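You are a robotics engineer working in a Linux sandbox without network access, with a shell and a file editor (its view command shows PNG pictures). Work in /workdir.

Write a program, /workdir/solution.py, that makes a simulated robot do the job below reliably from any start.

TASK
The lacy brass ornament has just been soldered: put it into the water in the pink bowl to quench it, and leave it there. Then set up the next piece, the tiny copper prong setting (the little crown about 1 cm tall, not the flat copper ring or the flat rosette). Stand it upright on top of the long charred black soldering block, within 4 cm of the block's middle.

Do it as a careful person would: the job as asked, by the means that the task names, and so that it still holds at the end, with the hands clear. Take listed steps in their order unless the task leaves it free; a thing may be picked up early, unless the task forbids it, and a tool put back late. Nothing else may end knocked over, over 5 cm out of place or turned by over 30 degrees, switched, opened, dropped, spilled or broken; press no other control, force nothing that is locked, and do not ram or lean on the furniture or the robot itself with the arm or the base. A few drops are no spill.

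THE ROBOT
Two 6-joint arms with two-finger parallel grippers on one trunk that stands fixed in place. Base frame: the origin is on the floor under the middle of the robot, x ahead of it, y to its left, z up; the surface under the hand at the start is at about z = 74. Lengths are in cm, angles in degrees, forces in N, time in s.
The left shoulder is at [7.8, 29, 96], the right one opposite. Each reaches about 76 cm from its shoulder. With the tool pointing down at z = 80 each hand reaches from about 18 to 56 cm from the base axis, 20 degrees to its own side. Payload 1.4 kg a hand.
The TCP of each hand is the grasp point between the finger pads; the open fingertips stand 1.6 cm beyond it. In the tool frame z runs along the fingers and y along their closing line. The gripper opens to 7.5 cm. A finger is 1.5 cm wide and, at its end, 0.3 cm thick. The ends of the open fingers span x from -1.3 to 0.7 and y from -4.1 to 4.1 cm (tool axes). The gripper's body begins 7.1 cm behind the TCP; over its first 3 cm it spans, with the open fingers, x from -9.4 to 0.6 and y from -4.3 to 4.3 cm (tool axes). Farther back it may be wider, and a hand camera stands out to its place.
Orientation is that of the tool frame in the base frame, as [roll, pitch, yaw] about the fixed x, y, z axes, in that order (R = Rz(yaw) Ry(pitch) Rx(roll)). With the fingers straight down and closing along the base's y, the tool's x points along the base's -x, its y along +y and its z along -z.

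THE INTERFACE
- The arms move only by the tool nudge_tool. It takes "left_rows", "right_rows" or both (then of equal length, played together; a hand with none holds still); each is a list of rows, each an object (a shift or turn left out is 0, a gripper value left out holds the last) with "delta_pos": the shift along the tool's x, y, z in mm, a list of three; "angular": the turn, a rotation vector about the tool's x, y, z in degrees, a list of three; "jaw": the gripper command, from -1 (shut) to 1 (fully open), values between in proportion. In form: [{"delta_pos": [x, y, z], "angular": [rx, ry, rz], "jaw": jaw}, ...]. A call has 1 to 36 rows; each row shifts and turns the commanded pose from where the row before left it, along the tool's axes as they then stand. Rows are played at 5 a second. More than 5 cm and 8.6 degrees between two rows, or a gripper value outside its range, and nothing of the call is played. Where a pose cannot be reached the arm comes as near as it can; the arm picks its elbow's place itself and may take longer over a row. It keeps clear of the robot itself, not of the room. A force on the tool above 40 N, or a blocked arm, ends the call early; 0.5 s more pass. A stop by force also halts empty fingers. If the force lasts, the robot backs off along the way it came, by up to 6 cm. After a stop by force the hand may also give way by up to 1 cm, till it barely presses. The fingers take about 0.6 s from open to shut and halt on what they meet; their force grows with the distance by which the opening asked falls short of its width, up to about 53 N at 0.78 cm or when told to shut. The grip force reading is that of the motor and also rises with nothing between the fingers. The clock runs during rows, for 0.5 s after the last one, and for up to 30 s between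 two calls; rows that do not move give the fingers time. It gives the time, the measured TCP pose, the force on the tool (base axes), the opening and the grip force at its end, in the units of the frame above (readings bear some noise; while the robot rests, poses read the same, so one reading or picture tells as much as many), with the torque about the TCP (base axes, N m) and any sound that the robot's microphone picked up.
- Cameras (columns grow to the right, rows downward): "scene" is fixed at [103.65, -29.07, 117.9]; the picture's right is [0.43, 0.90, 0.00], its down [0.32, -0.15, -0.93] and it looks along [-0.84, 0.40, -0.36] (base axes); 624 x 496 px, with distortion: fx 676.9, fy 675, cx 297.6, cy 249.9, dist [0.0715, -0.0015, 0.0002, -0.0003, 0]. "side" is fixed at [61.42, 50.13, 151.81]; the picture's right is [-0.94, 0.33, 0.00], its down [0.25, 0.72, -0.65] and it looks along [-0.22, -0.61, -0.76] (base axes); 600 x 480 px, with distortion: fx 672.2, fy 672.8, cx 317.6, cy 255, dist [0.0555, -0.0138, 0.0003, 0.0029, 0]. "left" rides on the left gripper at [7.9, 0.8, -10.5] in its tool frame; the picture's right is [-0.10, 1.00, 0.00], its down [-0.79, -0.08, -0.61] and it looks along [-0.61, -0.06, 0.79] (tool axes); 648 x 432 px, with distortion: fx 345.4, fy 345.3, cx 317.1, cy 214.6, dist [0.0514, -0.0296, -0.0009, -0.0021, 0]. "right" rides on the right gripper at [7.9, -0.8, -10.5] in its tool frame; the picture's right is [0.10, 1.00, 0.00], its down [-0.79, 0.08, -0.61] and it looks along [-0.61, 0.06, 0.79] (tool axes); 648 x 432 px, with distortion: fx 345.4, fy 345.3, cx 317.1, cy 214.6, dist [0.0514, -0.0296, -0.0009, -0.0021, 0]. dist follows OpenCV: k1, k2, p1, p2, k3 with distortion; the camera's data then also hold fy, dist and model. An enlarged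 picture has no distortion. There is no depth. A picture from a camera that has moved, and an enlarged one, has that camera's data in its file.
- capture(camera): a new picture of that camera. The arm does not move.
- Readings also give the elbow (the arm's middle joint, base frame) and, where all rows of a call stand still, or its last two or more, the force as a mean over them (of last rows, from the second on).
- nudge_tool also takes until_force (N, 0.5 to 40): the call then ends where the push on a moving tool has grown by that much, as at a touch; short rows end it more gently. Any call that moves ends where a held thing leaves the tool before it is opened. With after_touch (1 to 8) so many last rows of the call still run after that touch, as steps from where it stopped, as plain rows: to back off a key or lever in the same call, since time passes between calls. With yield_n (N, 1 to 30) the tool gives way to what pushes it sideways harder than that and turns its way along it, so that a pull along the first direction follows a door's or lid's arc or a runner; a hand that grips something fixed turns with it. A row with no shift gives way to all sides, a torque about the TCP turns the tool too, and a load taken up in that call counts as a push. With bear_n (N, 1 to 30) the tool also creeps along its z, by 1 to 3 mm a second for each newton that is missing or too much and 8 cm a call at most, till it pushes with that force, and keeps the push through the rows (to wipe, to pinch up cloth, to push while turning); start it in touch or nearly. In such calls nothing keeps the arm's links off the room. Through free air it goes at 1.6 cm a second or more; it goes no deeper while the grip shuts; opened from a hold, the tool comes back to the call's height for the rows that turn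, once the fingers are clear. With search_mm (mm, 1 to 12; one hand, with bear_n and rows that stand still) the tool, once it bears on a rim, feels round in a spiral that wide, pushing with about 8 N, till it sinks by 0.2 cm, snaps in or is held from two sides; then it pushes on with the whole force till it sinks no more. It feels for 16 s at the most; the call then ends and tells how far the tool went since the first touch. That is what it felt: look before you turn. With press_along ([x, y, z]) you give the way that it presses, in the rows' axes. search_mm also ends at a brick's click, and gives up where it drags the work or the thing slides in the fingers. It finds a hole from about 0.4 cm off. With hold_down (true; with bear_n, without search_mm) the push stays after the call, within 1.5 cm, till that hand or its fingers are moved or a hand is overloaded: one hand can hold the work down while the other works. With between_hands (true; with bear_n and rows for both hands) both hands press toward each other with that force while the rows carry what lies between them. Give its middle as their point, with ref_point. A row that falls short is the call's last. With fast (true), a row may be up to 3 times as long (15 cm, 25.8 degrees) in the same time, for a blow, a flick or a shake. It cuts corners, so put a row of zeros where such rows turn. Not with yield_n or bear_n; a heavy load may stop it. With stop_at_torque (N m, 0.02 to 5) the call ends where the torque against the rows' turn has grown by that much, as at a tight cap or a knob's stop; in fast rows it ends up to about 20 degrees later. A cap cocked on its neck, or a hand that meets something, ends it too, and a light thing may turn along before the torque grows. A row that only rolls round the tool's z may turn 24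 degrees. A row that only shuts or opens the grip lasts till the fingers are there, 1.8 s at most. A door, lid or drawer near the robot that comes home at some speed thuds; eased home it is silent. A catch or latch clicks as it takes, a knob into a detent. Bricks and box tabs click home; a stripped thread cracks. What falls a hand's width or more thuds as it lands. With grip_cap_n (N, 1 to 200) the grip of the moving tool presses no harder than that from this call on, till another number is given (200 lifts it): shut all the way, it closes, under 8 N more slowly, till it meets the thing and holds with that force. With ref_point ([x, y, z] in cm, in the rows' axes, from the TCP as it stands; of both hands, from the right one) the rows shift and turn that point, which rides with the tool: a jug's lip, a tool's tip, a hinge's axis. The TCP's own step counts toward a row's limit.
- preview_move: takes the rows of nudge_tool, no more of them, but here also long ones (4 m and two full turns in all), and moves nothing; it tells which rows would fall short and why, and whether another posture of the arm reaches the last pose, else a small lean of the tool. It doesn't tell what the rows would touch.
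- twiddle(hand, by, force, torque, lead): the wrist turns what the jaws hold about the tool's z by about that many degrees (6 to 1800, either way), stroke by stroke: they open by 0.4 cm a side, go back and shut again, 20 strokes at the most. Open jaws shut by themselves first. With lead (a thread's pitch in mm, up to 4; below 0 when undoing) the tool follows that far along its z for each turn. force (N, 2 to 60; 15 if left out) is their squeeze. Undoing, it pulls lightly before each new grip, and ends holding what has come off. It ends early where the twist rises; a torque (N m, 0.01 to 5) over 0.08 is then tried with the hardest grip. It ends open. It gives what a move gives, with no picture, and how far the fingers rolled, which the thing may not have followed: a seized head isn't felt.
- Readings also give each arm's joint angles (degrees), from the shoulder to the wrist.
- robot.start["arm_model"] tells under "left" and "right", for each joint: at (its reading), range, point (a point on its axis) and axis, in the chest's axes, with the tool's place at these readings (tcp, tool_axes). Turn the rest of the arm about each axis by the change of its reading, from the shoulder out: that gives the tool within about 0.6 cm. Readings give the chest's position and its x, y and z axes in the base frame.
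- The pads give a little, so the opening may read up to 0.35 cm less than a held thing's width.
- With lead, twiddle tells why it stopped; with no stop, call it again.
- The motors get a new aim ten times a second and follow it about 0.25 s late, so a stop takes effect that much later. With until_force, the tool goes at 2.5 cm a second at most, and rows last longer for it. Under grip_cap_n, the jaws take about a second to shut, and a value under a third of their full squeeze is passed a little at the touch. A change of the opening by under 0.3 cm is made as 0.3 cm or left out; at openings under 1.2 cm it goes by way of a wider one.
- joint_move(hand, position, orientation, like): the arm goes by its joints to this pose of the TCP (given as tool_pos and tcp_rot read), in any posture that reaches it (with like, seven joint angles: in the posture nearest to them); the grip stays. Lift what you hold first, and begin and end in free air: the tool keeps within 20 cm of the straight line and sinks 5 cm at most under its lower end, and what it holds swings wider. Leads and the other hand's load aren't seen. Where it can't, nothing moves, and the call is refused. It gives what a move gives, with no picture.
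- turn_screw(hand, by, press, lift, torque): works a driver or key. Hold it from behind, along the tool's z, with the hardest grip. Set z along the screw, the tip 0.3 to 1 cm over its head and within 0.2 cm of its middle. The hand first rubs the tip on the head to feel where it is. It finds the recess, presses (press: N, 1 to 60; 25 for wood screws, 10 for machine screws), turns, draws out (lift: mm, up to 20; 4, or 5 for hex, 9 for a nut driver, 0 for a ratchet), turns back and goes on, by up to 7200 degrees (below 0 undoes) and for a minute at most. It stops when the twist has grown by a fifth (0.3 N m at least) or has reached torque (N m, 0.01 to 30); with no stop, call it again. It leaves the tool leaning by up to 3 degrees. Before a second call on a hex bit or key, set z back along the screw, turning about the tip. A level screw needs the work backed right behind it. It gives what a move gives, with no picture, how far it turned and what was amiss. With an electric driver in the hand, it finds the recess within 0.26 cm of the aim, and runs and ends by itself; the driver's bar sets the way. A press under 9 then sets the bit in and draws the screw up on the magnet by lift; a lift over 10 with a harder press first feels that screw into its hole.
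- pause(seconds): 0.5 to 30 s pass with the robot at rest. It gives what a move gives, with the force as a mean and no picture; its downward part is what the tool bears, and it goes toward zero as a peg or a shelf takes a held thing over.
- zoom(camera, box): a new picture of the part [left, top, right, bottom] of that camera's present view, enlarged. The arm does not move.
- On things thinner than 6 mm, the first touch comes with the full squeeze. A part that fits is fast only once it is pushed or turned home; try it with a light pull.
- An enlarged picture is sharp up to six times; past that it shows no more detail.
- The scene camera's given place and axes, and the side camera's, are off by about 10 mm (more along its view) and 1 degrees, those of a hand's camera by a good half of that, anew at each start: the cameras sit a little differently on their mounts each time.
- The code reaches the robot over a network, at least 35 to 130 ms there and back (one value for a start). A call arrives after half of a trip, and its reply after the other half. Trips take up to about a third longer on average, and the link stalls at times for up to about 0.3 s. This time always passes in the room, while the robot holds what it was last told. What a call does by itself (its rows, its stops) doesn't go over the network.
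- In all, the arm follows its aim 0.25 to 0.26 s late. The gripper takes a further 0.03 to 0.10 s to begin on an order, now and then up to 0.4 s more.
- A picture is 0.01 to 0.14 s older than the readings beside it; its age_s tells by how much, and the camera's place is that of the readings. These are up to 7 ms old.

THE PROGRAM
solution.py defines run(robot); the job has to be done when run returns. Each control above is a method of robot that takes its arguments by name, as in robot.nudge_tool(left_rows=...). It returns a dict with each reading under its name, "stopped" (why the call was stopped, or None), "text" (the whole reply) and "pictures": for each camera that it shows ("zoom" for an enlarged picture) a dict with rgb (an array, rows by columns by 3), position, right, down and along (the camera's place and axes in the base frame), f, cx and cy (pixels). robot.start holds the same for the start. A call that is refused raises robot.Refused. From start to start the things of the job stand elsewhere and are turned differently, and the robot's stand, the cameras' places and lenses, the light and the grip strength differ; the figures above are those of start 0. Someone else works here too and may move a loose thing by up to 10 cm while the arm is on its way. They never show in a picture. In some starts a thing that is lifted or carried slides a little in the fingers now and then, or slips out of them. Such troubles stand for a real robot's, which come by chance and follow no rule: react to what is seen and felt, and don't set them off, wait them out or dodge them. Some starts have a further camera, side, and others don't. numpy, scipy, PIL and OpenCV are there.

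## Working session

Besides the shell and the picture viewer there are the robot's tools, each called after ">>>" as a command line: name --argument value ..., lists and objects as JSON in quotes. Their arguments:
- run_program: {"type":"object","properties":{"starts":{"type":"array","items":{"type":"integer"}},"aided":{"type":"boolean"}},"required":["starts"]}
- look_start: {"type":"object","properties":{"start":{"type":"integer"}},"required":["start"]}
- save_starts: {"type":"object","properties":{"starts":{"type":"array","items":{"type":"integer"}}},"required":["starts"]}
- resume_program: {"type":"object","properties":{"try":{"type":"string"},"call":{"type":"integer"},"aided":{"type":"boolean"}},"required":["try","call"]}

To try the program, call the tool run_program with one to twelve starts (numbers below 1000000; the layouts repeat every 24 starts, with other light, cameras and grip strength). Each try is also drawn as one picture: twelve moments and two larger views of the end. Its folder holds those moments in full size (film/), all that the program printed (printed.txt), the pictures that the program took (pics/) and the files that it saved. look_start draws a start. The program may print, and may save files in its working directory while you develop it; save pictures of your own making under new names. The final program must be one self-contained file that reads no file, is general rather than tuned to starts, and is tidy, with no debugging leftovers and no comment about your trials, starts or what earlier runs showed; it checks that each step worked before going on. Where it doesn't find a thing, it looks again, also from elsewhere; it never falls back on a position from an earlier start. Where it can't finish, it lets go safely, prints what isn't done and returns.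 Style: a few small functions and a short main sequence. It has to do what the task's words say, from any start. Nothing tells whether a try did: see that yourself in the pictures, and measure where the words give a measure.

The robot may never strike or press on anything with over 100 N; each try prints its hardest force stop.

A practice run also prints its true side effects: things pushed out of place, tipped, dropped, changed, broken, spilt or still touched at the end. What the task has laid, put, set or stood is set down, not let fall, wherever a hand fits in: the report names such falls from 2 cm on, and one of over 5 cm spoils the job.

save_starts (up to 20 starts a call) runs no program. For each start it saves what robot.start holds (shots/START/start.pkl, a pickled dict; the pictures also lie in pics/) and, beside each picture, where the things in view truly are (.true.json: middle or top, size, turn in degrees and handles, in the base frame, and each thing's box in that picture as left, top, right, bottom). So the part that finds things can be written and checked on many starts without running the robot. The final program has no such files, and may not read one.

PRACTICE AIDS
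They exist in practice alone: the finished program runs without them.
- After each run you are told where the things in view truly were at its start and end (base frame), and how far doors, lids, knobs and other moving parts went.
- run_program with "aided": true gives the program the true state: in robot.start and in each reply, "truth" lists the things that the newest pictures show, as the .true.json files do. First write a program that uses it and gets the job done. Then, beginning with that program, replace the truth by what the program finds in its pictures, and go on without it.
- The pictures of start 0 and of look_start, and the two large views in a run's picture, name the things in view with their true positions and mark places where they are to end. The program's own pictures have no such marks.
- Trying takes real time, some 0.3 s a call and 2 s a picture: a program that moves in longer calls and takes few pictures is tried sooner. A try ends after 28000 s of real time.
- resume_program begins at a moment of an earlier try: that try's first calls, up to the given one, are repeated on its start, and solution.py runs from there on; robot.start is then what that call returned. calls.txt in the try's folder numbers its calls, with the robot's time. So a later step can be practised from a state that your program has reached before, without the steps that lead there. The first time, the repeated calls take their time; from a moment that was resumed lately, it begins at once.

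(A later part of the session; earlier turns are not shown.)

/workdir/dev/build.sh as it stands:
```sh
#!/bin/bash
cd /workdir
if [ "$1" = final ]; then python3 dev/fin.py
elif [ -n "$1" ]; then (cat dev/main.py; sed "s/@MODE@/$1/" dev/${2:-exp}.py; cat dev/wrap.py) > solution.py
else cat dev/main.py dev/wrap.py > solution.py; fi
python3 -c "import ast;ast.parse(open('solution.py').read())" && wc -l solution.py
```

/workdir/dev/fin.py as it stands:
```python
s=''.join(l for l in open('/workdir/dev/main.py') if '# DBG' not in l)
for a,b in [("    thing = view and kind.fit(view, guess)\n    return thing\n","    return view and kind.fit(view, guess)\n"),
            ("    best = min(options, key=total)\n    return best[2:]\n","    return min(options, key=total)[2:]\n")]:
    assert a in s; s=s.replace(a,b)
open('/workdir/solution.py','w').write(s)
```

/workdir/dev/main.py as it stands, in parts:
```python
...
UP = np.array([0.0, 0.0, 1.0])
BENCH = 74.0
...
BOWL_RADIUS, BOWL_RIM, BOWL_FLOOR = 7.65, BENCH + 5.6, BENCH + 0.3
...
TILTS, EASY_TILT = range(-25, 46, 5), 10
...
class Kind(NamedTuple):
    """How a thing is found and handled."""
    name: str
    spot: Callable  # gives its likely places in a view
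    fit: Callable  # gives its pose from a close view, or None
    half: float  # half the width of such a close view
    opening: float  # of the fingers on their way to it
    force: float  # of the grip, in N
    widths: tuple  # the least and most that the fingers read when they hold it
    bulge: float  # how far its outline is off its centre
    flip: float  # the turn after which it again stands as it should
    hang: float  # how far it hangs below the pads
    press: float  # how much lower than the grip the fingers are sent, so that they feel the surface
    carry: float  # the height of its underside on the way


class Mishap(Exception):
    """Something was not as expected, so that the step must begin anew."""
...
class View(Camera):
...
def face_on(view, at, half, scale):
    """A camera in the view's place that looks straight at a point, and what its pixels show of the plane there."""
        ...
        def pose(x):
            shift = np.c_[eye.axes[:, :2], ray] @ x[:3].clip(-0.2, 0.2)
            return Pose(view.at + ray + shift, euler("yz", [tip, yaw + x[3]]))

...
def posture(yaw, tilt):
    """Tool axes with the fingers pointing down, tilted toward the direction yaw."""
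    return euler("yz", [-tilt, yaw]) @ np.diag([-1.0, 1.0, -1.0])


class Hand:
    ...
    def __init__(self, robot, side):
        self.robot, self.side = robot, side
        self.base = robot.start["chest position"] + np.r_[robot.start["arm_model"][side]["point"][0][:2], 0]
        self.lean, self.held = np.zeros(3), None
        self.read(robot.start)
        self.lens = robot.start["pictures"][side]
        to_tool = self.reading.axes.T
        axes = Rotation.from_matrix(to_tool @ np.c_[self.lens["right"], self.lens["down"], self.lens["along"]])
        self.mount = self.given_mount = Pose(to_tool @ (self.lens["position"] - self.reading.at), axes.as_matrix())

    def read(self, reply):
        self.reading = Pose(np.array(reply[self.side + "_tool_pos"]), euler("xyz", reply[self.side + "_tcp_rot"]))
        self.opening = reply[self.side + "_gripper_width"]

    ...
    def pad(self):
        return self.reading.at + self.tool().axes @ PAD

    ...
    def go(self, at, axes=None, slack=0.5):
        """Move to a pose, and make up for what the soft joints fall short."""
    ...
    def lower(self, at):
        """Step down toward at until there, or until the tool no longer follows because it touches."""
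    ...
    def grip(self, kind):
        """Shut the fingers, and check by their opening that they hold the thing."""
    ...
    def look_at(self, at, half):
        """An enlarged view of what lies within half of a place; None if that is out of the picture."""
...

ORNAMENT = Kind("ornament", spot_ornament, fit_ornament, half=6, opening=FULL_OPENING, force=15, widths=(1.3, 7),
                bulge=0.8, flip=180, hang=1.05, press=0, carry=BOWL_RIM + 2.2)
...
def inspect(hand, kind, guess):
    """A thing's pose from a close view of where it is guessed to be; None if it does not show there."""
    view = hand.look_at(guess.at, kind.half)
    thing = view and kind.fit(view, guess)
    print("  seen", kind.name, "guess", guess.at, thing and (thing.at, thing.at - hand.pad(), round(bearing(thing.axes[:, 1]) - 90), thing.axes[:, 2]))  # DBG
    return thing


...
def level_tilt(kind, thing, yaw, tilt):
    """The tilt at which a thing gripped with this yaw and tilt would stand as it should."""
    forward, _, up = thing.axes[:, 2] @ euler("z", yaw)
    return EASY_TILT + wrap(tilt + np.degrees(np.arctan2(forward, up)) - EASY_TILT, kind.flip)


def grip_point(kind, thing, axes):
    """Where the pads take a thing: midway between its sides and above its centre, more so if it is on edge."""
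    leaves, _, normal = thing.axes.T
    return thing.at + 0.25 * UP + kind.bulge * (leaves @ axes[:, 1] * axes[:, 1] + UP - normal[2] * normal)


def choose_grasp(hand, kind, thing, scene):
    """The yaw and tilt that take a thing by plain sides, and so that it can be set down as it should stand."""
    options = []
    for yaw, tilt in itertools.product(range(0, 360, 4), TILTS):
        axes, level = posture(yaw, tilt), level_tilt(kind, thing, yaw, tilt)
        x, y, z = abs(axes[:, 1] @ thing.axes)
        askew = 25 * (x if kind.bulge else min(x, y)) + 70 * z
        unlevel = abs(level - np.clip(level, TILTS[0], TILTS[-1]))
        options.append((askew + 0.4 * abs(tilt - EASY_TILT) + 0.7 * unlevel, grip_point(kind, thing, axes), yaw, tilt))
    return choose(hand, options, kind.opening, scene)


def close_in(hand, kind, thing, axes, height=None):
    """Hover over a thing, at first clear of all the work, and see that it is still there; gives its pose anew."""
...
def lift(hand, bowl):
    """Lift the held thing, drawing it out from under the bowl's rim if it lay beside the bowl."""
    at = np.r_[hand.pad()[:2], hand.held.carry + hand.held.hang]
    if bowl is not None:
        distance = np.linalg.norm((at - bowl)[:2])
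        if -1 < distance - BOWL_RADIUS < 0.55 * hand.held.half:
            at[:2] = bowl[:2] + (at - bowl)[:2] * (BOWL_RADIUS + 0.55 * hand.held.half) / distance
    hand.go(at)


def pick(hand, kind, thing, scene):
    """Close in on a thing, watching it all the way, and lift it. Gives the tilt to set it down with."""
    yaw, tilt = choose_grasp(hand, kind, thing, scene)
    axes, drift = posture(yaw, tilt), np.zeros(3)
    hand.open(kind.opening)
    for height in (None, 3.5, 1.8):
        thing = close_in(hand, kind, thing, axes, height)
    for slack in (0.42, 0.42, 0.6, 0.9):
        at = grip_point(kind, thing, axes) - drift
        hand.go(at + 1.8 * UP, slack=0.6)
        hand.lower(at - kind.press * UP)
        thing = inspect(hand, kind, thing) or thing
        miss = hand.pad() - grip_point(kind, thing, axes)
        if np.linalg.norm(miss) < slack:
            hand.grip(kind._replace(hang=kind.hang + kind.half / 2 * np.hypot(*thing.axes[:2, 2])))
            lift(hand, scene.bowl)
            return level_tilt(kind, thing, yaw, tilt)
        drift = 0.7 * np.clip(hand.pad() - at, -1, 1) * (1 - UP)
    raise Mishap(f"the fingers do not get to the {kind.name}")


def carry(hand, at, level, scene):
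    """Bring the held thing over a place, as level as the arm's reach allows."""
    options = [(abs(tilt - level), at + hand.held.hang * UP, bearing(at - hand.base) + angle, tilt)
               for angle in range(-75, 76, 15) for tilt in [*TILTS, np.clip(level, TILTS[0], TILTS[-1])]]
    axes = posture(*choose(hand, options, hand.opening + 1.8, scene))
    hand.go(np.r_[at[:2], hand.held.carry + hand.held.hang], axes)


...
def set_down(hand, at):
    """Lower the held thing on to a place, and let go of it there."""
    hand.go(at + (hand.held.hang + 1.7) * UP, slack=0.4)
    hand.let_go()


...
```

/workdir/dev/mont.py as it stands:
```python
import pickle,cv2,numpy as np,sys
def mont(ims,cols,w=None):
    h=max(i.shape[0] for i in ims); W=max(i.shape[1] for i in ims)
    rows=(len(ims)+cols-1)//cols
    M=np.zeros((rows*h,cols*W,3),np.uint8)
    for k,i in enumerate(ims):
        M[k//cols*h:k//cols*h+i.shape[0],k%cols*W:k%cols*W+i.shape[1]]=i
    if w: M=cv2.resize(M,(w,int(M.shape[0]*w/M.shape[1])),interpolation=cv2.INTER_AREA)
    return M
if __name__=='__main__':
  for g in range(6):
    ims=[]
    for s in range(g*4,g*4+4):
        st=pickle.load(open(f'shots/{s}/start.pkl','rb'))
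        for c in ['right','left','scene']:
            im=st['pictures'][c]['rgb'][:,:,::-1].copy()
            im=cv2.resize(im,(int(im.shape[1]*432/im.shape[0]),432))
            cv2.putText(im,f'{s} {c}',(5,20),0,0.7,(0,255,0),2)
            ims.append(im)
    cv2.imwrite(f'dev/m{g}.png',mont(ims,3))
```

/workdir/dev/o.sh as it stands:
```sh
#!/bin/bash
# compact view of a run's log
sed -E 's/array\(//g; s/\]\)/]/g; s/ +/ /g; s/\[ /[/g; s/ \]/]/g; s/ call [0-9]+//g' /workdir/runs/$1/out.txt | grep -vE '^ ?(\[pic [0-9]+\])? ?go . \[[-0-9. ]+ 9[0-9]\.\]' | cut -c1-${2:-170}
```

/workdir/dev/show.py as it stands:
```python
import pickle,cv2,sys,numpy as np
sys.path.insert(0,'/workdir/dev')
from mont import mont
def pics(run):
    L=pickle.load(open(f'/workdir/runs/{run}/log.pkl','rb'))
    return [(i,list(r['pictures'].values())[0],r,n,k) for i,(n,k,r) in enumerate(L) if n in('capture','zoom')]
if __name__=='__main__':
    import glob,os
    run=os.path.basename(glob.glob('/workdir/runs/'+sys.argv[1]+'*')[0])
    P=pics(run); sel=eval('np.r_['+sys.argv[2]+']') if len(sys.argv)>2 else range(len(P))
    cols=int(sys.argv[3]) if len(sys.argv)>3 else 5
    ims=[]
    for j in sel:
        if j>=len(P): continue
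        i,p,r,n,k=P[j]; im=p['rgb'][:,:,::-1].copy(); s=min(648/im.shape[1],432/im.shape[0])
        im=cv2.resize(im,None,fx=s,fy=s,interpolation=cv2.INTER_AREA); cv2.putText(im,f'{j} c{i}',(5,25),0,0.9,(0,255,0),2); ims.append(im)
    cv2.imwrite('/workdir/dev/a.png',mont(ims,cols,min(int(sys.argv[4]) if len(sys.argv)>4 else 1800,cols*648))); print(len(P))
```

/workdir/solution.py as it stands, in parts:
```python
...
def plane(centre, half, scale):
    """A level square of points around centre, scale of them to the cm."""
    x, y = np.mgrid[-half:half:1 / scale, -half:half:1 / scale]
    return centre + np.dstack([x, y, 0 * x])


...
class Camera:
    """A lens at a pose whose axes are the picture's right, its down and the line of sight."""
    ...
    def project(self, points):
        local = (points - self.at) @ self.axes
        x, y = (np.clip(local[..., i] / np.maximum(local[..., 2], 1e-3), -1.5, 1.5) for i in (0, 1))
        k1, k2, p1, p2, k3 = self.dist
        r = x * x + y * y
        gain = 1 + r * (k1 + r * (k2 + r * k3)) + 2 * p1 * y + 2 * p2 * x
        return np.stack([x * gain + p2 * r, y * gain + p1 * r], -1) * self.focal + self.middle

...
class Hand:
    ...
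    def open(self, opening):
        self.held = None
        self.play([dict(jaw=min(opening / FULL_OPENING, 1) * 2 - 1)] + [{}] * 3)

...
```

View /workdir/dev/a.png

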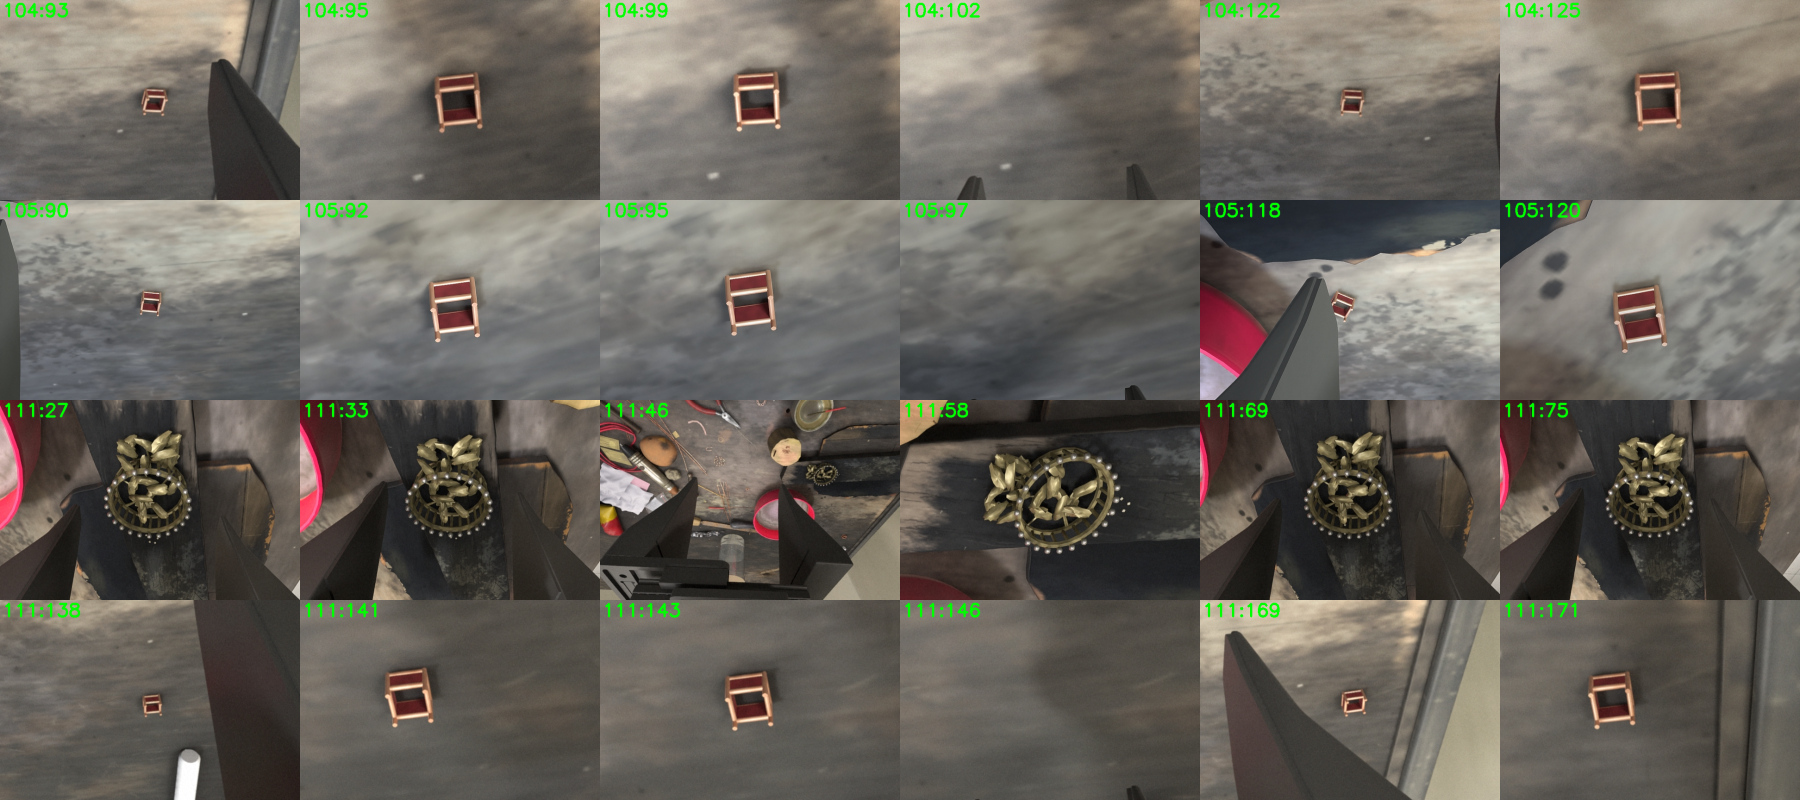

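```bash
cd /workdir; cat > dev/top.py <<'E'
import sys,json,cv2,numpy as np
sys.path.insert(0,'/workdir')
import solution as S
def top(f,c,half=20,sc=16,z=74):
    j=json.load(open(f+'.json')); im=cv2.imread(f+'.png')
    j.setdefault('f',j.get('fx'))
    cam=S.Camera(j,(np.array(j['position']),np.c_[j['right'],j['down'],j['along']]))
    P=S.plane(np.r_[c,z],half,sc); o=cv2.remap(im,np.float32(cam.project(P)),None,cv2.INTER_LINEAR)
    for v in range(-100,100,5):
        r=int((v-P[0,0,0])*sc); k=int((v-P[0,0,1])*sc)
        cv2.putText(o,str(v),(0,r+4),0,0.45,(0,255,0),1); cv2.putText(o,str(v),(k-8,12),0,0.45,(0,255,255),1)
    return o
cv2.imwrite('/workdir/dev/a.png',np.hstack([top('/workdir/runs/028_start111/pics/'+p,[52,22]) for p in ('000_side','163_left')]))
E
python3 dev/top.py
```

```text
(no output)
```

View /workdir/dev/a.png

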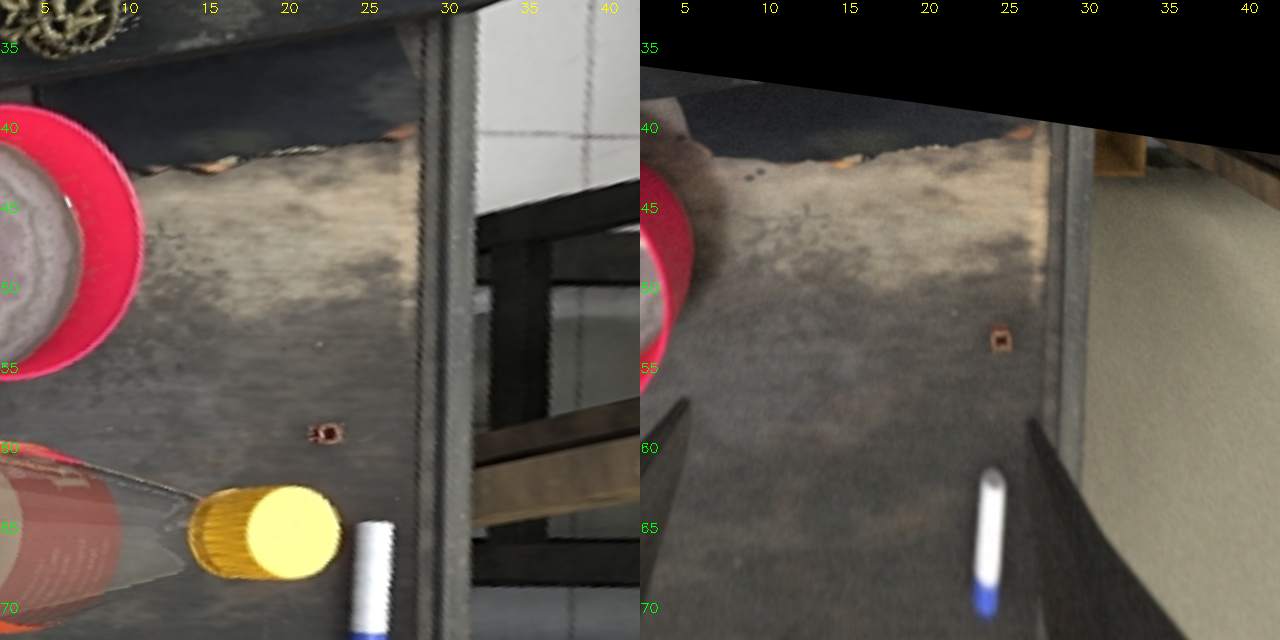

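```bash
cd /workdir; cp solution.py dev/final_v1.py; cp dev/main.py dev/main_v5.py; python3 - <<'E'
s=open('dev/main.py').read()
def rep(a,b):
    global s
    assert s.count(a)==1,(s.count(a),a)
    s=s.replace(a,b)
rep('''        self.lean, self.held = np.zeros(3), None
''','''        self.lean, self.held = np.zeros(3), None
        self.blocked = []  # closing lines with which the fingers did not get round a thing
''')
rep('''        options.append((askew + 0.4 * abs(tilt - EASY_TILT) + 0.7 * unlevel, grip_point(kind, thing, axes), yaw, tilt))
''','''        blocked = sum(abs(line @ axes[:, 1]) > 0.87 for line in hand.blocked)
        cost = askew + 0.4 * abs(tilt - EASY_TILT) + 0.7 * unlevel + 4 * blocked
        options.append((cost, grip_point(kind, thing, axes), yaw, tilt))
''')
old=s[s.index('def pick(hand'):s.index('def carry(hand')]
rep(old,'''def straddle(hand, kind, thing, axes):
    """Lower the open fingers round a thing, anew until they are seen to be there; gives its pose."""
    drift = np.zeros(3)
    for slack in (0.42, 0.42, 0.6, 0.9):
        at = grip_point(kind, thing, axes) - drift
        hand.go(at + 1.8 * UP, slack=0.6)
        hand.lower(at - kind.press * UP)
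        thing = inspect(hand, kind, thing) or thing
        if np.linalg.norm(hand.pad() - grip_point(kind, thing, axes)) < slack:
            return thing
        hand.blocked.append(axes[:, 1])
        drift = 0.7 * np.clip(hand.pad() - at, -1, 1) * (1 - UP)
    raise Mishap(f"the fingers do not get to the {kind.name}")


def pick(hand, kind, thing, scene):
    """Close in on a thing, watching it all the way, and lift it. Gives the tilt to set it down with."""
    yaw, tilt = choose_grasp(hand, kind, thing, scene)
    axes = posture(yaw, tilt)
    hand.open(kind.opening)
    for height in (None, 3.5, 1.8):
        thing = close_in(hand, kind, thing, axes, height)
    thing = straddle(hand, kind, thing, axes)
    hand.grip(kind._replace(hang=kind.hang + kind.half / 2 * np.hypot(*thing.axes[:2, 2])))
    lift(hand, scene.bowl)
    return level_tilt(kind, thing, yaw, tilt)


''')
open('dev/main.py','w').write(s)
E
cat > dev/rail.py <<'E'


# ---- practice experiment: set the crown down beside an obstacle once ----
_carry, _done = carry, []
def carry(hand, at, level, scene):
    if not _done:
        _done.append(1)
        t = {o["name"]: o for o in hand.robot.start["truth"]} if isinstance(hand.robot.start["truth"], list) else hand.robot.start["truth"]
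        spot = scene.block.at + np.array([@MODE@, 0]); spot[2] = BENCH
        hand.go(np.r_[spot[:2], hand.pad()[2]], posture(0, level))
        set_down(hand, spot)
        print("! put at", spot)
        raise Mishap("put aside on purpose")
    _carry(hand, at, level, scene)
def quench(hand): return True
ROUNDS = 7
E
sed -i '/truth/d' dev/rail.py; dev/build.sh "18, 14.6" rail; tail -32 solution.py | head -14
```

```text
941 solution.py
        set_down(hand, spot)
        print("! put at", spot)
        raise Mishap("put aside on purpose")
    _carry(hand, at, level, scene)
def quench(hand): return True
ROUNDS = 7


# ---- development wrapper ----
_run = run
def run(robot):
    import pickle, traceback, contextlib, sys
    np.set_printoptions(precision=2, suppress=True, linewidth=200)
    log = [('start', {}, robot.start)]
```

>>> run_program --starts '[111,104]' --aided true

```text
start 111: the program ran to its end; ended at 290 s after 252 calls; force stops 0; side effects: none; picture: runs/029_start111/film.png
truly, at the start (base frame, cm): brass filigree ornament middle [35.4, 0.9, 78.2], turned -90.0 degrees; pink quench bowl middle [49.0, -3.0, 76.8], turned -90.0 degrees; copper prong setting middle [59.3, 21.4, 74.4], turned -179.0 degrees; charred soldering block middle [33.6, 11.8, 76.1], turned -90.0 degrees; rusty chasing punch middle [29.4, -39.2, 74.6], turned -90.0 degrees; brass shanked ball burr middle [27.9, -43.7, 74.2], turned -90.0 degrees; fine copper wire middle [29.9, -39.2, 74.0], turned -90.0 degrees; red wire coil middle [36.0, -44.1, 75.9], turned -90.0 degrees; fine copper wire middle [30.1, -38.9, 74.0], turned -90.0 degrees; phone middle [33.3, -58.1, 79.4], turned -132.0 degrees; brass sheet middle [34.8, -44.4, 74.0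], turned -90.0 degrees; small plastic disc middle [26.0, -50.9, 74.2], turned -90.0 degrees; clay crucible middle [35.5, -33.2, 75.4], turned -98.0 degrees; brass sheet middle [38.1, -43.2, 74.0], turned -90.0 degrees; fine copper wire middle [29.2, -33.3, 74.0], turned -90.0 degrees; balled tissue middle [37.9, -50.0, 74.9]
truly, at the end (base frame, cm): brass filigree ornament middle [35.4, 0.9, 78.2], turned -90.0 degrees; pink quench bowl middle [49.0, -3.0, 76.8], turned -90.0 degrees; copper prong setting middle [51.3, 26.8, 74.4], turned 179.0 degrees; charred soldering block middle [33.6, 11.8, 76.1], turned -90.0 degrees; clay crucible middle [35.5, -33.2, 75.4], turned -98.0 degrees; rusty chasing punch middle [29.4, -39.2, 74.6], turned -90.0 degrees; fine copper wire middle [29.2, -33.3, 74.0], turned -90.0 degrees; bright copper wire middle [31.2, -31.4, 74.2], turned -90.0 degrees; thick copper wire middle [32.2, -31.9, 74.1], turned -90.0 degrees; fine copper wire middle [30.1, -38.9, 74.0], turned -90.0 degrees; fine copper wire middle [29.9, -39.2, 74.0], turned -90.0 degrees; brass square middle [31.6, -29.4, 74.0], turned -90.0 degrees; bright copper wire middle [34.1, -28.9, 74.1], turned -90.0 degrees; brass shanked ball burr middle [27.9, -43.7, 74.2], turned -90.0 degrees; bent copper strip middle [29.6, -24.9, 74.0], turned -90.0 degrees; rotary handpiece middle [40.4, -35.6, 75.3], turned -90.0 degrees
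! put at [51.59 26.88 74.  ]
! put aside on purpose
! the fingers do not get to the crown
! the crown is gone from its place
! the crown is gone from its place
! the crown is gone from its place
! the crown is gone from its place
! the crown is gone from its place
Not done: the ornament is quenched, but the crown is not set up (the crown is gone from its place).

start 104: the program ran to its end; ended at 152 s after 137 calls; force stops 0; side effects: none; picture: runs/029_start104/film.png
truly, at the start (base frame, cm): brass filigree ornament middle [35.4, -4.0, 78.2], turned -90.0 degrees; pink quench bowl middle [49.0, -8.0, 76.8], turned -90.0 degrees; copper prong setting middle [51.3, 18.0, 74.4], turned 84.0 degrees; charred soldering block middle [33.6, 6.8, 76.1], turned -90.0 degrees; rusty chasing punch middle [29.4, -44.2, 74.6], turned -90.0 degrees; fine copper wire middle [29.9, -44.2, 74.0], turned -90.0 degrees; brass shanked ball burr middle [27.9, -48.7, 74.2], turned -90.0 degrees; fine copper wire middle [30.1, -43.9, 74.0], turned -90.0 degrees; red wire coil middle [36.0, -49.1, 75.9], turned -90.0 degrees; sooted clay tile middle [28.9, 7.4, 74.4], turned -90.0 degrees; fine copper wire middle [29.2, -38.3, 74.0], turned -90.0 degrees; clay crucible middle [35.5, -38.2, 75.4], turned -98.0 degrees; brass sheet middle [34.8, -49.4, 74.0], turned -90.0 degrees; thick copper wire middle [32.2, -36.9, 74.1], turned -90.0 degrees; bright copper wire middle [31.2, -36.4, 74.2], turned -90.0 degrees; broken black tile middle [38.7, 9.8, 74.4], turned -90.0 degrees
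truly, at the end (base frame, cm): brass filigree ornament middle [35.4, -4.1, 78.2], turned -90.0 degrees; pink quench bowl middle [49.0, -8.0, 76.8], turned -90.0 degrees; copper prong setting middle [33.7, 6.4, 77.8], turned 50.0 degrees; charred soldering block middle [33.6, 6.7, 76.1], turned -90.0 degrees; solder chip middle [35.1, 1.5, 77.4], turned 21.0 degrees; solder chip middle [35.5, 1.4, 77.4], turned -90.0 degrees; solder chip middle [34.9, 1.0, 77.4], turned 58.0 degrees; solder chip middle [35.8, 0.7, 77.4], turned -53.0 degrees; solder chip middle [35.5, 0.5, 77.4], turned -16.0 degrees; sooted clay tile middle [28.9, 7.4, 74.4], turned -90.0 degrees; broken black tile middle [38.7, 9.8, 74.4], turned -90.0 degrees; bright copper wire middle [31.2, -36.4, 74.2], turned -90.0 degrees; chain nose pliers middle [26.2, -26.6, 74.5], turned -90.0 degrees; clay crucible middle [35.5, -38.2, 75.4], turned -98.0 degrees; brass square middle [31.6, -34.4, 74.0], turned -90.0 degrees; thick copper wire middle [32.2, -36.9, 74.1], turned -90.0 degrees
truly, parts that move: chain nose pliers handle turns from 0 (shut) to 35 (open) degrees: 0 at the start, 0 to 0 on the way, 0 at the end
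! put at [51.68 20.6  74.  ]
! put aside on purpose
Done: the ornament lies in the water and the crown stands on the block.
```

```bash
cd /workdir; ls runs | tail -3; dev/o.sh 029_start111 150 | sed -n '/put aside/,$p' | grep -v -E '^ *go|block|survey' | head -48; python3 dev/show.py 029_start111 '0:1' 1 100
```

```text
028_start111
029_start104
029_start111
! put aside on purpose
 [pic 24] [pic 25] crown [0.16 0.17] [-1. -3.]
 seen crown guess [33.56 12.16 77.86] None
 [pic 26] crown [0.88 0.73] [10. -7.]
 seen crown guess [50.5 27.5 74.45] ([51.72, 28.32, 73.06], [18.02, 18.11, -23.24], -1, [0., -0., 1.])
 choose 0.4 [0 10] 0.5 crowding 0.68
 [pic 27] crown [0.82 0.64] [2. -5.]
 seen crown guess [51.72 28.32 73.06] ([51.01, 27.02, 74.46], [0.49, -1.24, -7.8], -2, [0., -0., 1.])
 choose 0.9 [356 10] 0.9 crowding 0.0
 [pic 28] crown [0.93 0.69] [4. -5.]
 seen crown guess [51.01 27.02 74.46] ([51.17, 26.78, 74.18], [0.86, -0.54, -7.6], -1, [0., -0., 1.])
 [pic 29] crown [0.94 0.79] [7. -5.]
 seen crown guess [51.17 26.78 74.18] ([51.35, 26.8 , 73.97], [0.2 , 0.09, -3.96], -1, [0., -0., 1.])
 [pic 30] crown [0.94 0.87] [10. -5.]
 seen crown guess [51.35 26.8 73.97] ([51.35, 26.8 , 74.], [0.06, 0.23, -1.88], 0, [0., -0., 1.])
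 lower [75.88 75.69 75.35 75.26 75.24 75.24 75.23] err [0.07 -0.05 2.71] lag 1.75
 [pic 31] crown [0.94 0.89] [10. -5.]
 seen crown guess [51.35 26.8 74.] ([51.29, 26.94, 74.04], [-0.13, 0.19, -1.22], 0, [0., -0., 1.])
 lower [76. 76.16 76.14 76.11 75.74 75.24 75.23 75.22 75.22 75.2] err [0.17 0.02 2.65] lag 2.8
 [pic 32] crown [0.94 0.89] [11. -5.]
 seen crown guess [51.29 26.94 74.04] ([51.22, 26.84, 74.07], [-0.19, -0.16, -1.17], -1, [0., -0., 1.])
 lower [75.74 75.76 75.76 75.71 75.5 75.24 75.24 75.22 75.21] err [0.26 -0.08 2.59] lag 2.67
 [pic 33] crown [0.94 0.91] [10. -5.]
 seen crown guess [51.22 26.84 74.07] ([51.27, 26.81, 73.97], [-0.09, 0.07, -1.25], 0, [0., -0., 1.])
 lower [75.73 75.88 75.92 75.91 75.75 75.44 75.18 75.18 75.17 75.15] err [0.37 -0.03 2.67] lag 3.02
 [pic 34] crown [0.94 0.92] [12. -5.]
 seen crown guess [51.27 26.81 73.97] ([51.28, 26.91, 73.93], [-0.18, 0.07, -1.26], -1, [0., -0., 1.])
! the fingers do not get to the crown
 [pic 40] [pic 41] crown [0.18 0.28] [-17. -19.]
 seen crown guess [33.64 12.09 77.88] None
 [pic 42] crown [0.88 0.74] [10. -6.]
 seen crown guess [50.88 27.5 74.45] ([52.06, 28.22, 73.05], [18.14, 17.92, -23.47], -2, [0., -0., 1.])
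 choose 0.2 [268 10] 4.7 crowding 0.68
 [pic 43] crown [0.54 0.45] [-0. -4.]
 seen crown guess [52.06 28.22 73.05] None
! the crown is gone from its place
 [pic 49] [pic 50] crown [0.15 0.16] [-1. -3.]
 seen crown guess [33.55 12.29 77.85] None
 [pic 51] crown [0.88 0.73] [10. -6.]
 seen crown guess [50.62 27.5 74.45] ([51.87, 28.4 , 73.03], [18.25, 18.04, -23.35], -1, [0., -0., 1.])
 choose 0.3 [268 10] 4.8 crowding 0.7
 [pic 52] crown [0.54 0.44] [-0. -4.]
 seen crown guess [51.87 28.4 73.03] None
! the crown is gone from its place
 [pic 58] [pic 59] crown [0.13 0.17] [-18. -20.]
 seen crown guess [33.65 12.3 77.87] None
 [pic 60] crown [0.88 0.73] [10. -7.]
 seen crown guess [51. 27.5 74.45] ([52.07, 28.26, 73.22], [18.27, 17.76, -23.2], -1, [0., -0., 1.])
80
```

```bash
cd /workdir; python3 dev/show.py 029_start111 27,31,42,43,52,61 3 1200; dev/o.sh 029_start111 150 | grep -A4 'choose 0.2'
```

```text
80
 choose 0.2 [268 10] 4.7 crowding 0.68
 go l [52.1 29.14 82.1] err [0.01 -0.02 -0.02] 0.7
 [pic 43] crown [0.54 0.45] [-0. -4.]
 seen crown guess [52.06 28.22 73.05] None
! the crown is gone from its place
```

View /workdir/dev/a.png

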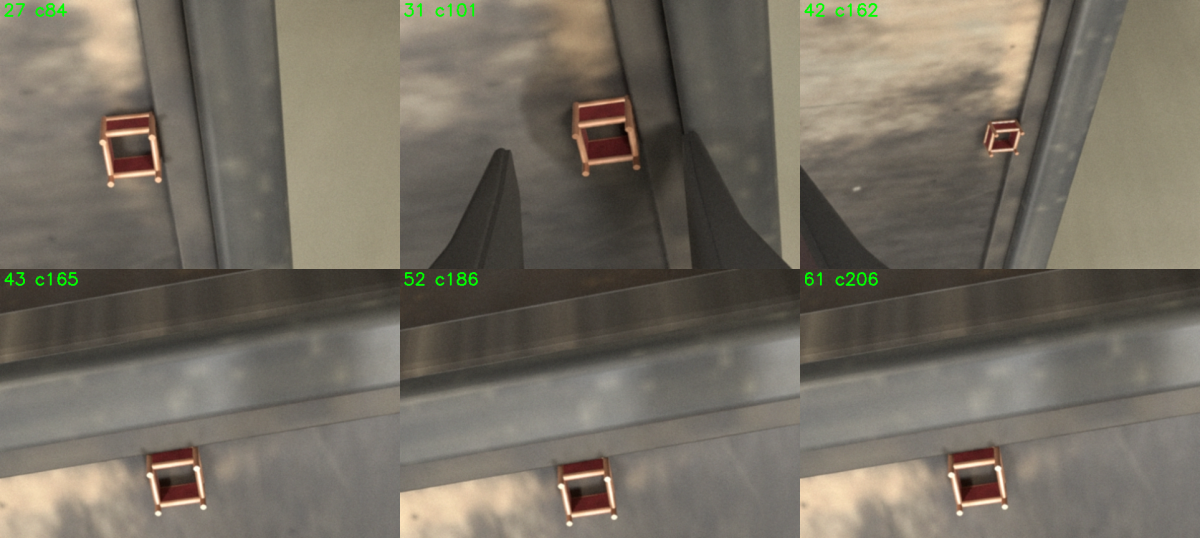

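```bash
cd /workdir; python3 - <<'E'
import glob,re,numpy as np
D=[];N=0
for f in sorted(glob.glob('runs/*/out.txt')):
    last=None
    for l in open(f):
        if 'seen crown' not in l: continue
        n=np.array(re.findall(r'-?\d+\.\d*',l.split('seen crown')[1]),float)
        if len(n)<9:
            if last is not None: N+=1; print('none after far',f.split('/')[1],last)
            last=None; continue
        if last is not None and np.linalg.norm(n[:3]-last)<0.05: D.append(n[3:6]-last)
        last=n[3:6] if n[8]<-15 else None
D=np.array(D); print(len(D),'std',D.std(0).round(2),'norm pct',np.percentile(np.linalg.norm(D,axis=1),[50,75,90,97,100]).round(2))
E
grep -n "half=2.6\|2.2, 30\|margin = " dev/main.py
```

```text
none after far 012_start21 [ 53.49 -12.74  69.45]
none after far 012_start21 [ 52.55 -11.62  70.44]
none after far 012_start21 [ 52.23 -11.02  71.13]
none after far 012_start21 [ 53.24 -12.44  69.64]
none after far 012_start21 [ 52.82 -12.08  70.05]
none after far 012_start21 [ 53.08 -11.98  70.  ]
none after far 029_start111 [52.06 28.22 73.05]
none after far 029_start111 [51.87 28.4  73.03]
none after far 029_start111 [52.07 28.26 73.22]
none after far 029_start111 [51.84 28.21 72.96]
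none after far 029_start111 [52.13 28.23 73.09]
72 std [0.38 0.4  0.46] norm pct [0.61 1.04 1.46 2.   2.06]
448:    eye, points = face_on(view, guess.at, 2.2, 30)
449:    size, margin = len(points), 36
650:CROWN = Kind("crown", spot_crown, fit_crown, half=2.6, opening=3.2, force=12, widths=(0.55, 1.7),
```

```bash
cd /workdir; python3 - <<'E'
s=open('dev/main.py').read()
def rep(a,b,n=1):
    global s
    assert s.count(a)==n,(s.count(a),a)
    s=s.replace(a,b)
rep("face_on(view, guess.at, 2.2, 30)\n    size, margin = len(points), 36","face_on(view, guess.at, 3.4, 30)\n    size, margin = len(points), 72")
rep("    half: float  # half the width of such a close view\n","    radius: float\n")
rep("half=6, opening","radius=3, opening")
rep("half=2.6, opening","radius=1, opening")
rep("hand.look_at(guess.at, kind.half)","hand.look_at(guess.at, kind.radius + 3)")
rep("kind.half / 2 * np.hypot","kind.radius * np.hypot")
rep('''        distance = np.linalg.norm((at - bowl)[:2])
        if -1 < distance - BOWL_RADIUS < 0.55 * hand.held.half:
            at[:2] = bowl[:2] + (at - bowl)[:2] * (BOWL_RADIUS + 0.55 * hand.held.half) / distance
''','''        distance, wanted = np.linalg.norm((at - bowl)[:2]), BOWL_RADIUS + hand.held.radius + 0.3
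        if BOWL_RADIUS - 1 < distance < wanted:
            at[:2] = bowl[:2] + (at - bowl)[:2] * wanted / distance
''')
open('dev/main.py','w').write(s)
E
grep -n "\.half" dev/main.py; python3 -c "print(int(2*3.4*30))"; dev/build.sh "18, 14.4" rail
```

```text
204
941 solution.py
```

>>> run_program --starts '[111,104]' --aided true

```text
start 111: the program ran to its end; ended at 238 s after 218 calls; force stops 0; side effects: none; picture: runs/030_start111/film.png
truly, at the start (base frame, cm): brass filigree ornament middle [35.4, 0.9, 78.2], turned -90.0 degrees; pink quench bowl middle [49.0, -3.0, 76.8], turned -90.0 degrees; copper prong setting middle [59.3, 21.4, 74.4], turned -179.0 degrees; charred soldering block middle [33.6, 11.8, 76.1], turned -90.0 degrees; rusty chasing punch middle [29.4, -39.2, 74.6], turned -90.0 degrees; brass shanked ball burr middle [27.9, -43.7, 74.2], turned -90.0 degrees; fine copper wire middle [29.9, -39.2, 74.0], turned -90.0 degrees; red wire coil middle [36.0, -44.1, 75.9], turned -90.0 degrees; fine copper wire middle [30.1, -38.9, 74.0], turned -90.0 degrees; phone middle [33.3, -58.1, 79.4], turned -132.0 degrees; brass sheet middle [34.8, -44.4, 74.0], turned -90.0 degrees; small plastic disc middle [26.0, -50.9, 74.2], turned -90.0 degrees; clay crucible middle [35.5, -33.2, 75.4], turned -98.0 degrees; brass sheet middle [38.1, -43.2, 74.0], turned -90.0 degrees; fine copper wire middle [29.2, -33.3, 74.0], turned -90.0 degrees; balled tissue middle [37.9, -50.0, 74.9]
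truly, at the end (base frame, cm): brass filigree ornament middle [35.4, 1.0, 78.2], turned -90.0 degrees; pink quench bowl middle [49.0, -3.0, 76.8], turned -90.0 degrees; copper prong setting middle [33.5, 11.4, 77.8], turned -124.0 degrees; charred soldering block middle [33.7, 11.8, 76.1], turned -90.0 degrees; solder chip middle [35.2, 6.5, 77.4], turned 21.0 degrees; solder chip middle [35.6, 6.4, 77.4], turned -90.0 degrees; solder chip middle [35.0, 6.0, 77.4], turned 58.0 degrees; solder chip middle [35.5, 5.6, 77.4], turned -16.0 degrees; solder chip middle [35.8, 5.7, 77.4], turned -53.0 degrees; sooted clay tile middle [28.9, 12.4, 74.4], turned -90.0 degrees; broken black tile middle [38.7, 14.8, 74.4], turned -90.0 degrees; clay crucible middle [35.5, -33.2, 75.4], turned -98.0 degrees; rusty chasing punch middle [29.4, -39.2, 74.6], turned -90.0 degrees; fine copper wire middle [29.2, -33.3, 74.0], turned -90.0 degrees; flux brush middle [23.7, -1.4, 76.8], turned -91.0 degrees; bright copper wire middle [31.2, -31.4, 74.2], turned -90.0 degrees
! put at [51.8  26.66 74.  ]
! put aside on purpose
! the fingers do not get to the crown
Done: the ornament lies in the water and the crown stands on the block.

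start 104: the program ran to its end; ended at 155 s after 136 calls; force stops 0; side effects: none; picture: runs/030_start104/film.png
truly, at the start (base frame, cm): brass filigree ornament middle [35.4, -4.0, 78.2], turned -90.0 degrees; pink quench bowl middle [49.0, -8.0, 76.8], turned -90.0 degrees; copper prong setting middle [51.3, 18.0, 74.4], turned 84.0 degrees; charred soldering block middle [33.6, 6.8, 76.1], turned -90.0 degrees; rusty chasing punch middle [29.4, -44.2, 74.6], turned -90.0 degrees; fine copper wire middle [29.9, -44.2, 74.0], turned -90.0 degrees; brass shanked ball burr middle [27.9, -48.7, 74.2], turned -90.0 degrees; fine copper wire middle [30.1, -43.9, 74.0], turned -90.0 degrees; red wire coil middle [36.0, -49.1, 75.9], turned -90.0 degrees; sooted clay tile middle [28.9, 7.4, 74.4], turned -90.0 degrees; fine copper wire middle [29.2, -38.3, 74.0], turned -90.0 degrees; clay crucible middle [35.5, -38.2, 75.4], turned -98.0 degrees; brass sheet middle [34.8, -49.4, 74.0], turned -90.0 degrees; thick copper wire middle [32.2, -36.9, 74.1], turned -90.0 degrees; bright copper wire middle [31.2, -36.4, 74.2], turned -90.0 degrees; broken black tile middle [38.7, 9.8, 74.4], turned -90.0 degrees
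truly, at the end (base frame, cm): brass filigree ornament middle [35.4, -4.1, 78.2], turned -90.0 degrees; pink quench bowl middle [49.0, -8.0, 76.8], turned -90.0 degrees; copper prong setting middle [33.8, 6.3, 77.8], turned 50.0 degrees; charred soldering block middle [33.6, 6.8, 76.1], turned -90.0 degrees; solder chip middle [35.2, 1.5, 77.4], turned 21.0 degrees; solder chip middle [35.6, 1.4, 77.4], turned -90.0 degrees; solder chip middle [35.0, 1.0, 77.4], turned 58.0 degrees; solder chip middle [35.8, 0.7, 77.4], turned -53.0 degrees; solder chip middle [35.5, 0.5, 77.4], turned -16.0 degrees; sooted clay tile middle [28.9, 7.4, 74.4], turned -90.0 degrees; broken black tile middle [38.7, 9.8, 74.4], turned -90.0 degrees; bright copper wire middle [31.2, -36.4, 74.2], turned -90.0 degrees; chain nose pliers middle [26.2, -26.6, 74.5], turned -90.0 degrees; clay crucible middle [35.5, -38.2, 75.4], turned -98.0 degrees; brass square middle [31.6, -34.4, 74.0], turned -90.0 degrees; thick copper wire middle [32.2, -36.9, 74.1], turned -90.0 degrees
truly, parts that move: chain nose pliers handle turns from 0 (shut) to 35 (open) degrees: 0 at the start, 0 to 0 on the way, 0 at the end
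! put at [51.56 20.44 74.  ]
! put aside on purpose
Done: the ornament lies in the water and the crown stands on the block.
```

```bash
cd /workdir; for r in $(ls runs | tail -2); do echo == $r; dev/o.sh $r 130 | sed -n '/put aside/,$p' | grep -E 'choose|grip|^!|Done|Not|lower'; grep -o 'crown \[0\.[0-9 .]*\]' runs/$r/out.txt | awk '{printf "%s ", $2}' | tr -d '['; echo; done
```

```text
== 030_start104
! put aside on purpose
 choose 0.8 [0 10] 1.4 crowding 0.0
 choose 0.5 [0 10] 1.1 crowding 0.0
 lower [76.56 76.26 75.9 75.4 75.05 74.89 74.86 74.84 74.83] err [0.02 0.05 2.04] lag 1.47
 grip 1.09
 choose 0.0 [-40.84 10.] 0.0 crowding 0.0
 lower [80.06 79.67 79.22 78.86 78.53 78.1 78.08 78.07 78.03 78.] err [0.05 -0.03 5.07] lag 1.54
 choose 0.2 [320 10] 0.2 crowding 0.0
Done: the ornament lies in the water and the crown stands on the block.
0.2 0.88 0.92 0.93 0.93 0.93 0.93 0.22 0.59 0.4 0.43 0.15 0.3 0.91 0.93 0.93 0.93 0.93 0.93 0.87 0.91 0.86 
== 030_start111
! put aside on purpose
 choose 0.4 [0 10] 0.5 crowding 0.02
 choose 0.7 [0 10] 0.9 crowding 0.0
 lower [75.79 75.76 75.31 75.3 75.29 75.27 75.27] err [-0.06 0.01 2.84] lag 1.88
 lower [75.68 75.66 75.65 75.62 75.58 75.27 75.22 75.22 75.22 75.24 75.23] err [0.59 -0.14 2.66] lag 3.56
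 lower [75.74 75.97 75.95 75.92 75.63 75.31 75.24 75.22 75.21 75.21] err [0.32 -0.06 2.69] lag 3.07
 lower [75.27 75.25 75.24 75.23 75.22 75.21 75.2 75.2 75.19 75.18] err [0.01 -0.08 2.87] lag 3.51
! the fingers do not get to the crown
 choose 0.8 [268 10] 5.2 crowding 0.0
 choose 0.7 [272 10] 4.9 crowding 0.23
 lower [75.71 75.44 74.93 74.51 74.32 74.33 74.32 74.37] err [-0.04 -0.01 2.04] lag 1.46
 grip 1.04
 choose 0.0 [-32.88 10.] 0.0 crowding 0.0
 lower [80.13 79.67 79.27 78.94 78.49 78.12 77.78 77.77 77.76 77.75 77.74] err [0.03 -0.04 4.77] lag 1.61
 choose 0.0 [328 10] 0.1 crowding 0.0
Done: the ornament lies in the water and the crown stands on the block.
0.13 0.32 0.55 0.39 0.14 0.9 0.93 0.93 0.93 0.93 0.94 0.18 0.87 0.92 0.92 0.93 0.92 0.93 0.93 0.93 0.93 0.25 0.87 0.91 0.92 0.92 0.92 0.92 0.81 0.92 0.83 
```

```bash
cd /workdir; dev/build.sh final; grep -c DBG solution.py; awk 'length>120{print FNR": "length}' solution.py; cp solution.py dev/final_v2.py
```

```text
885 solution.py
0
```

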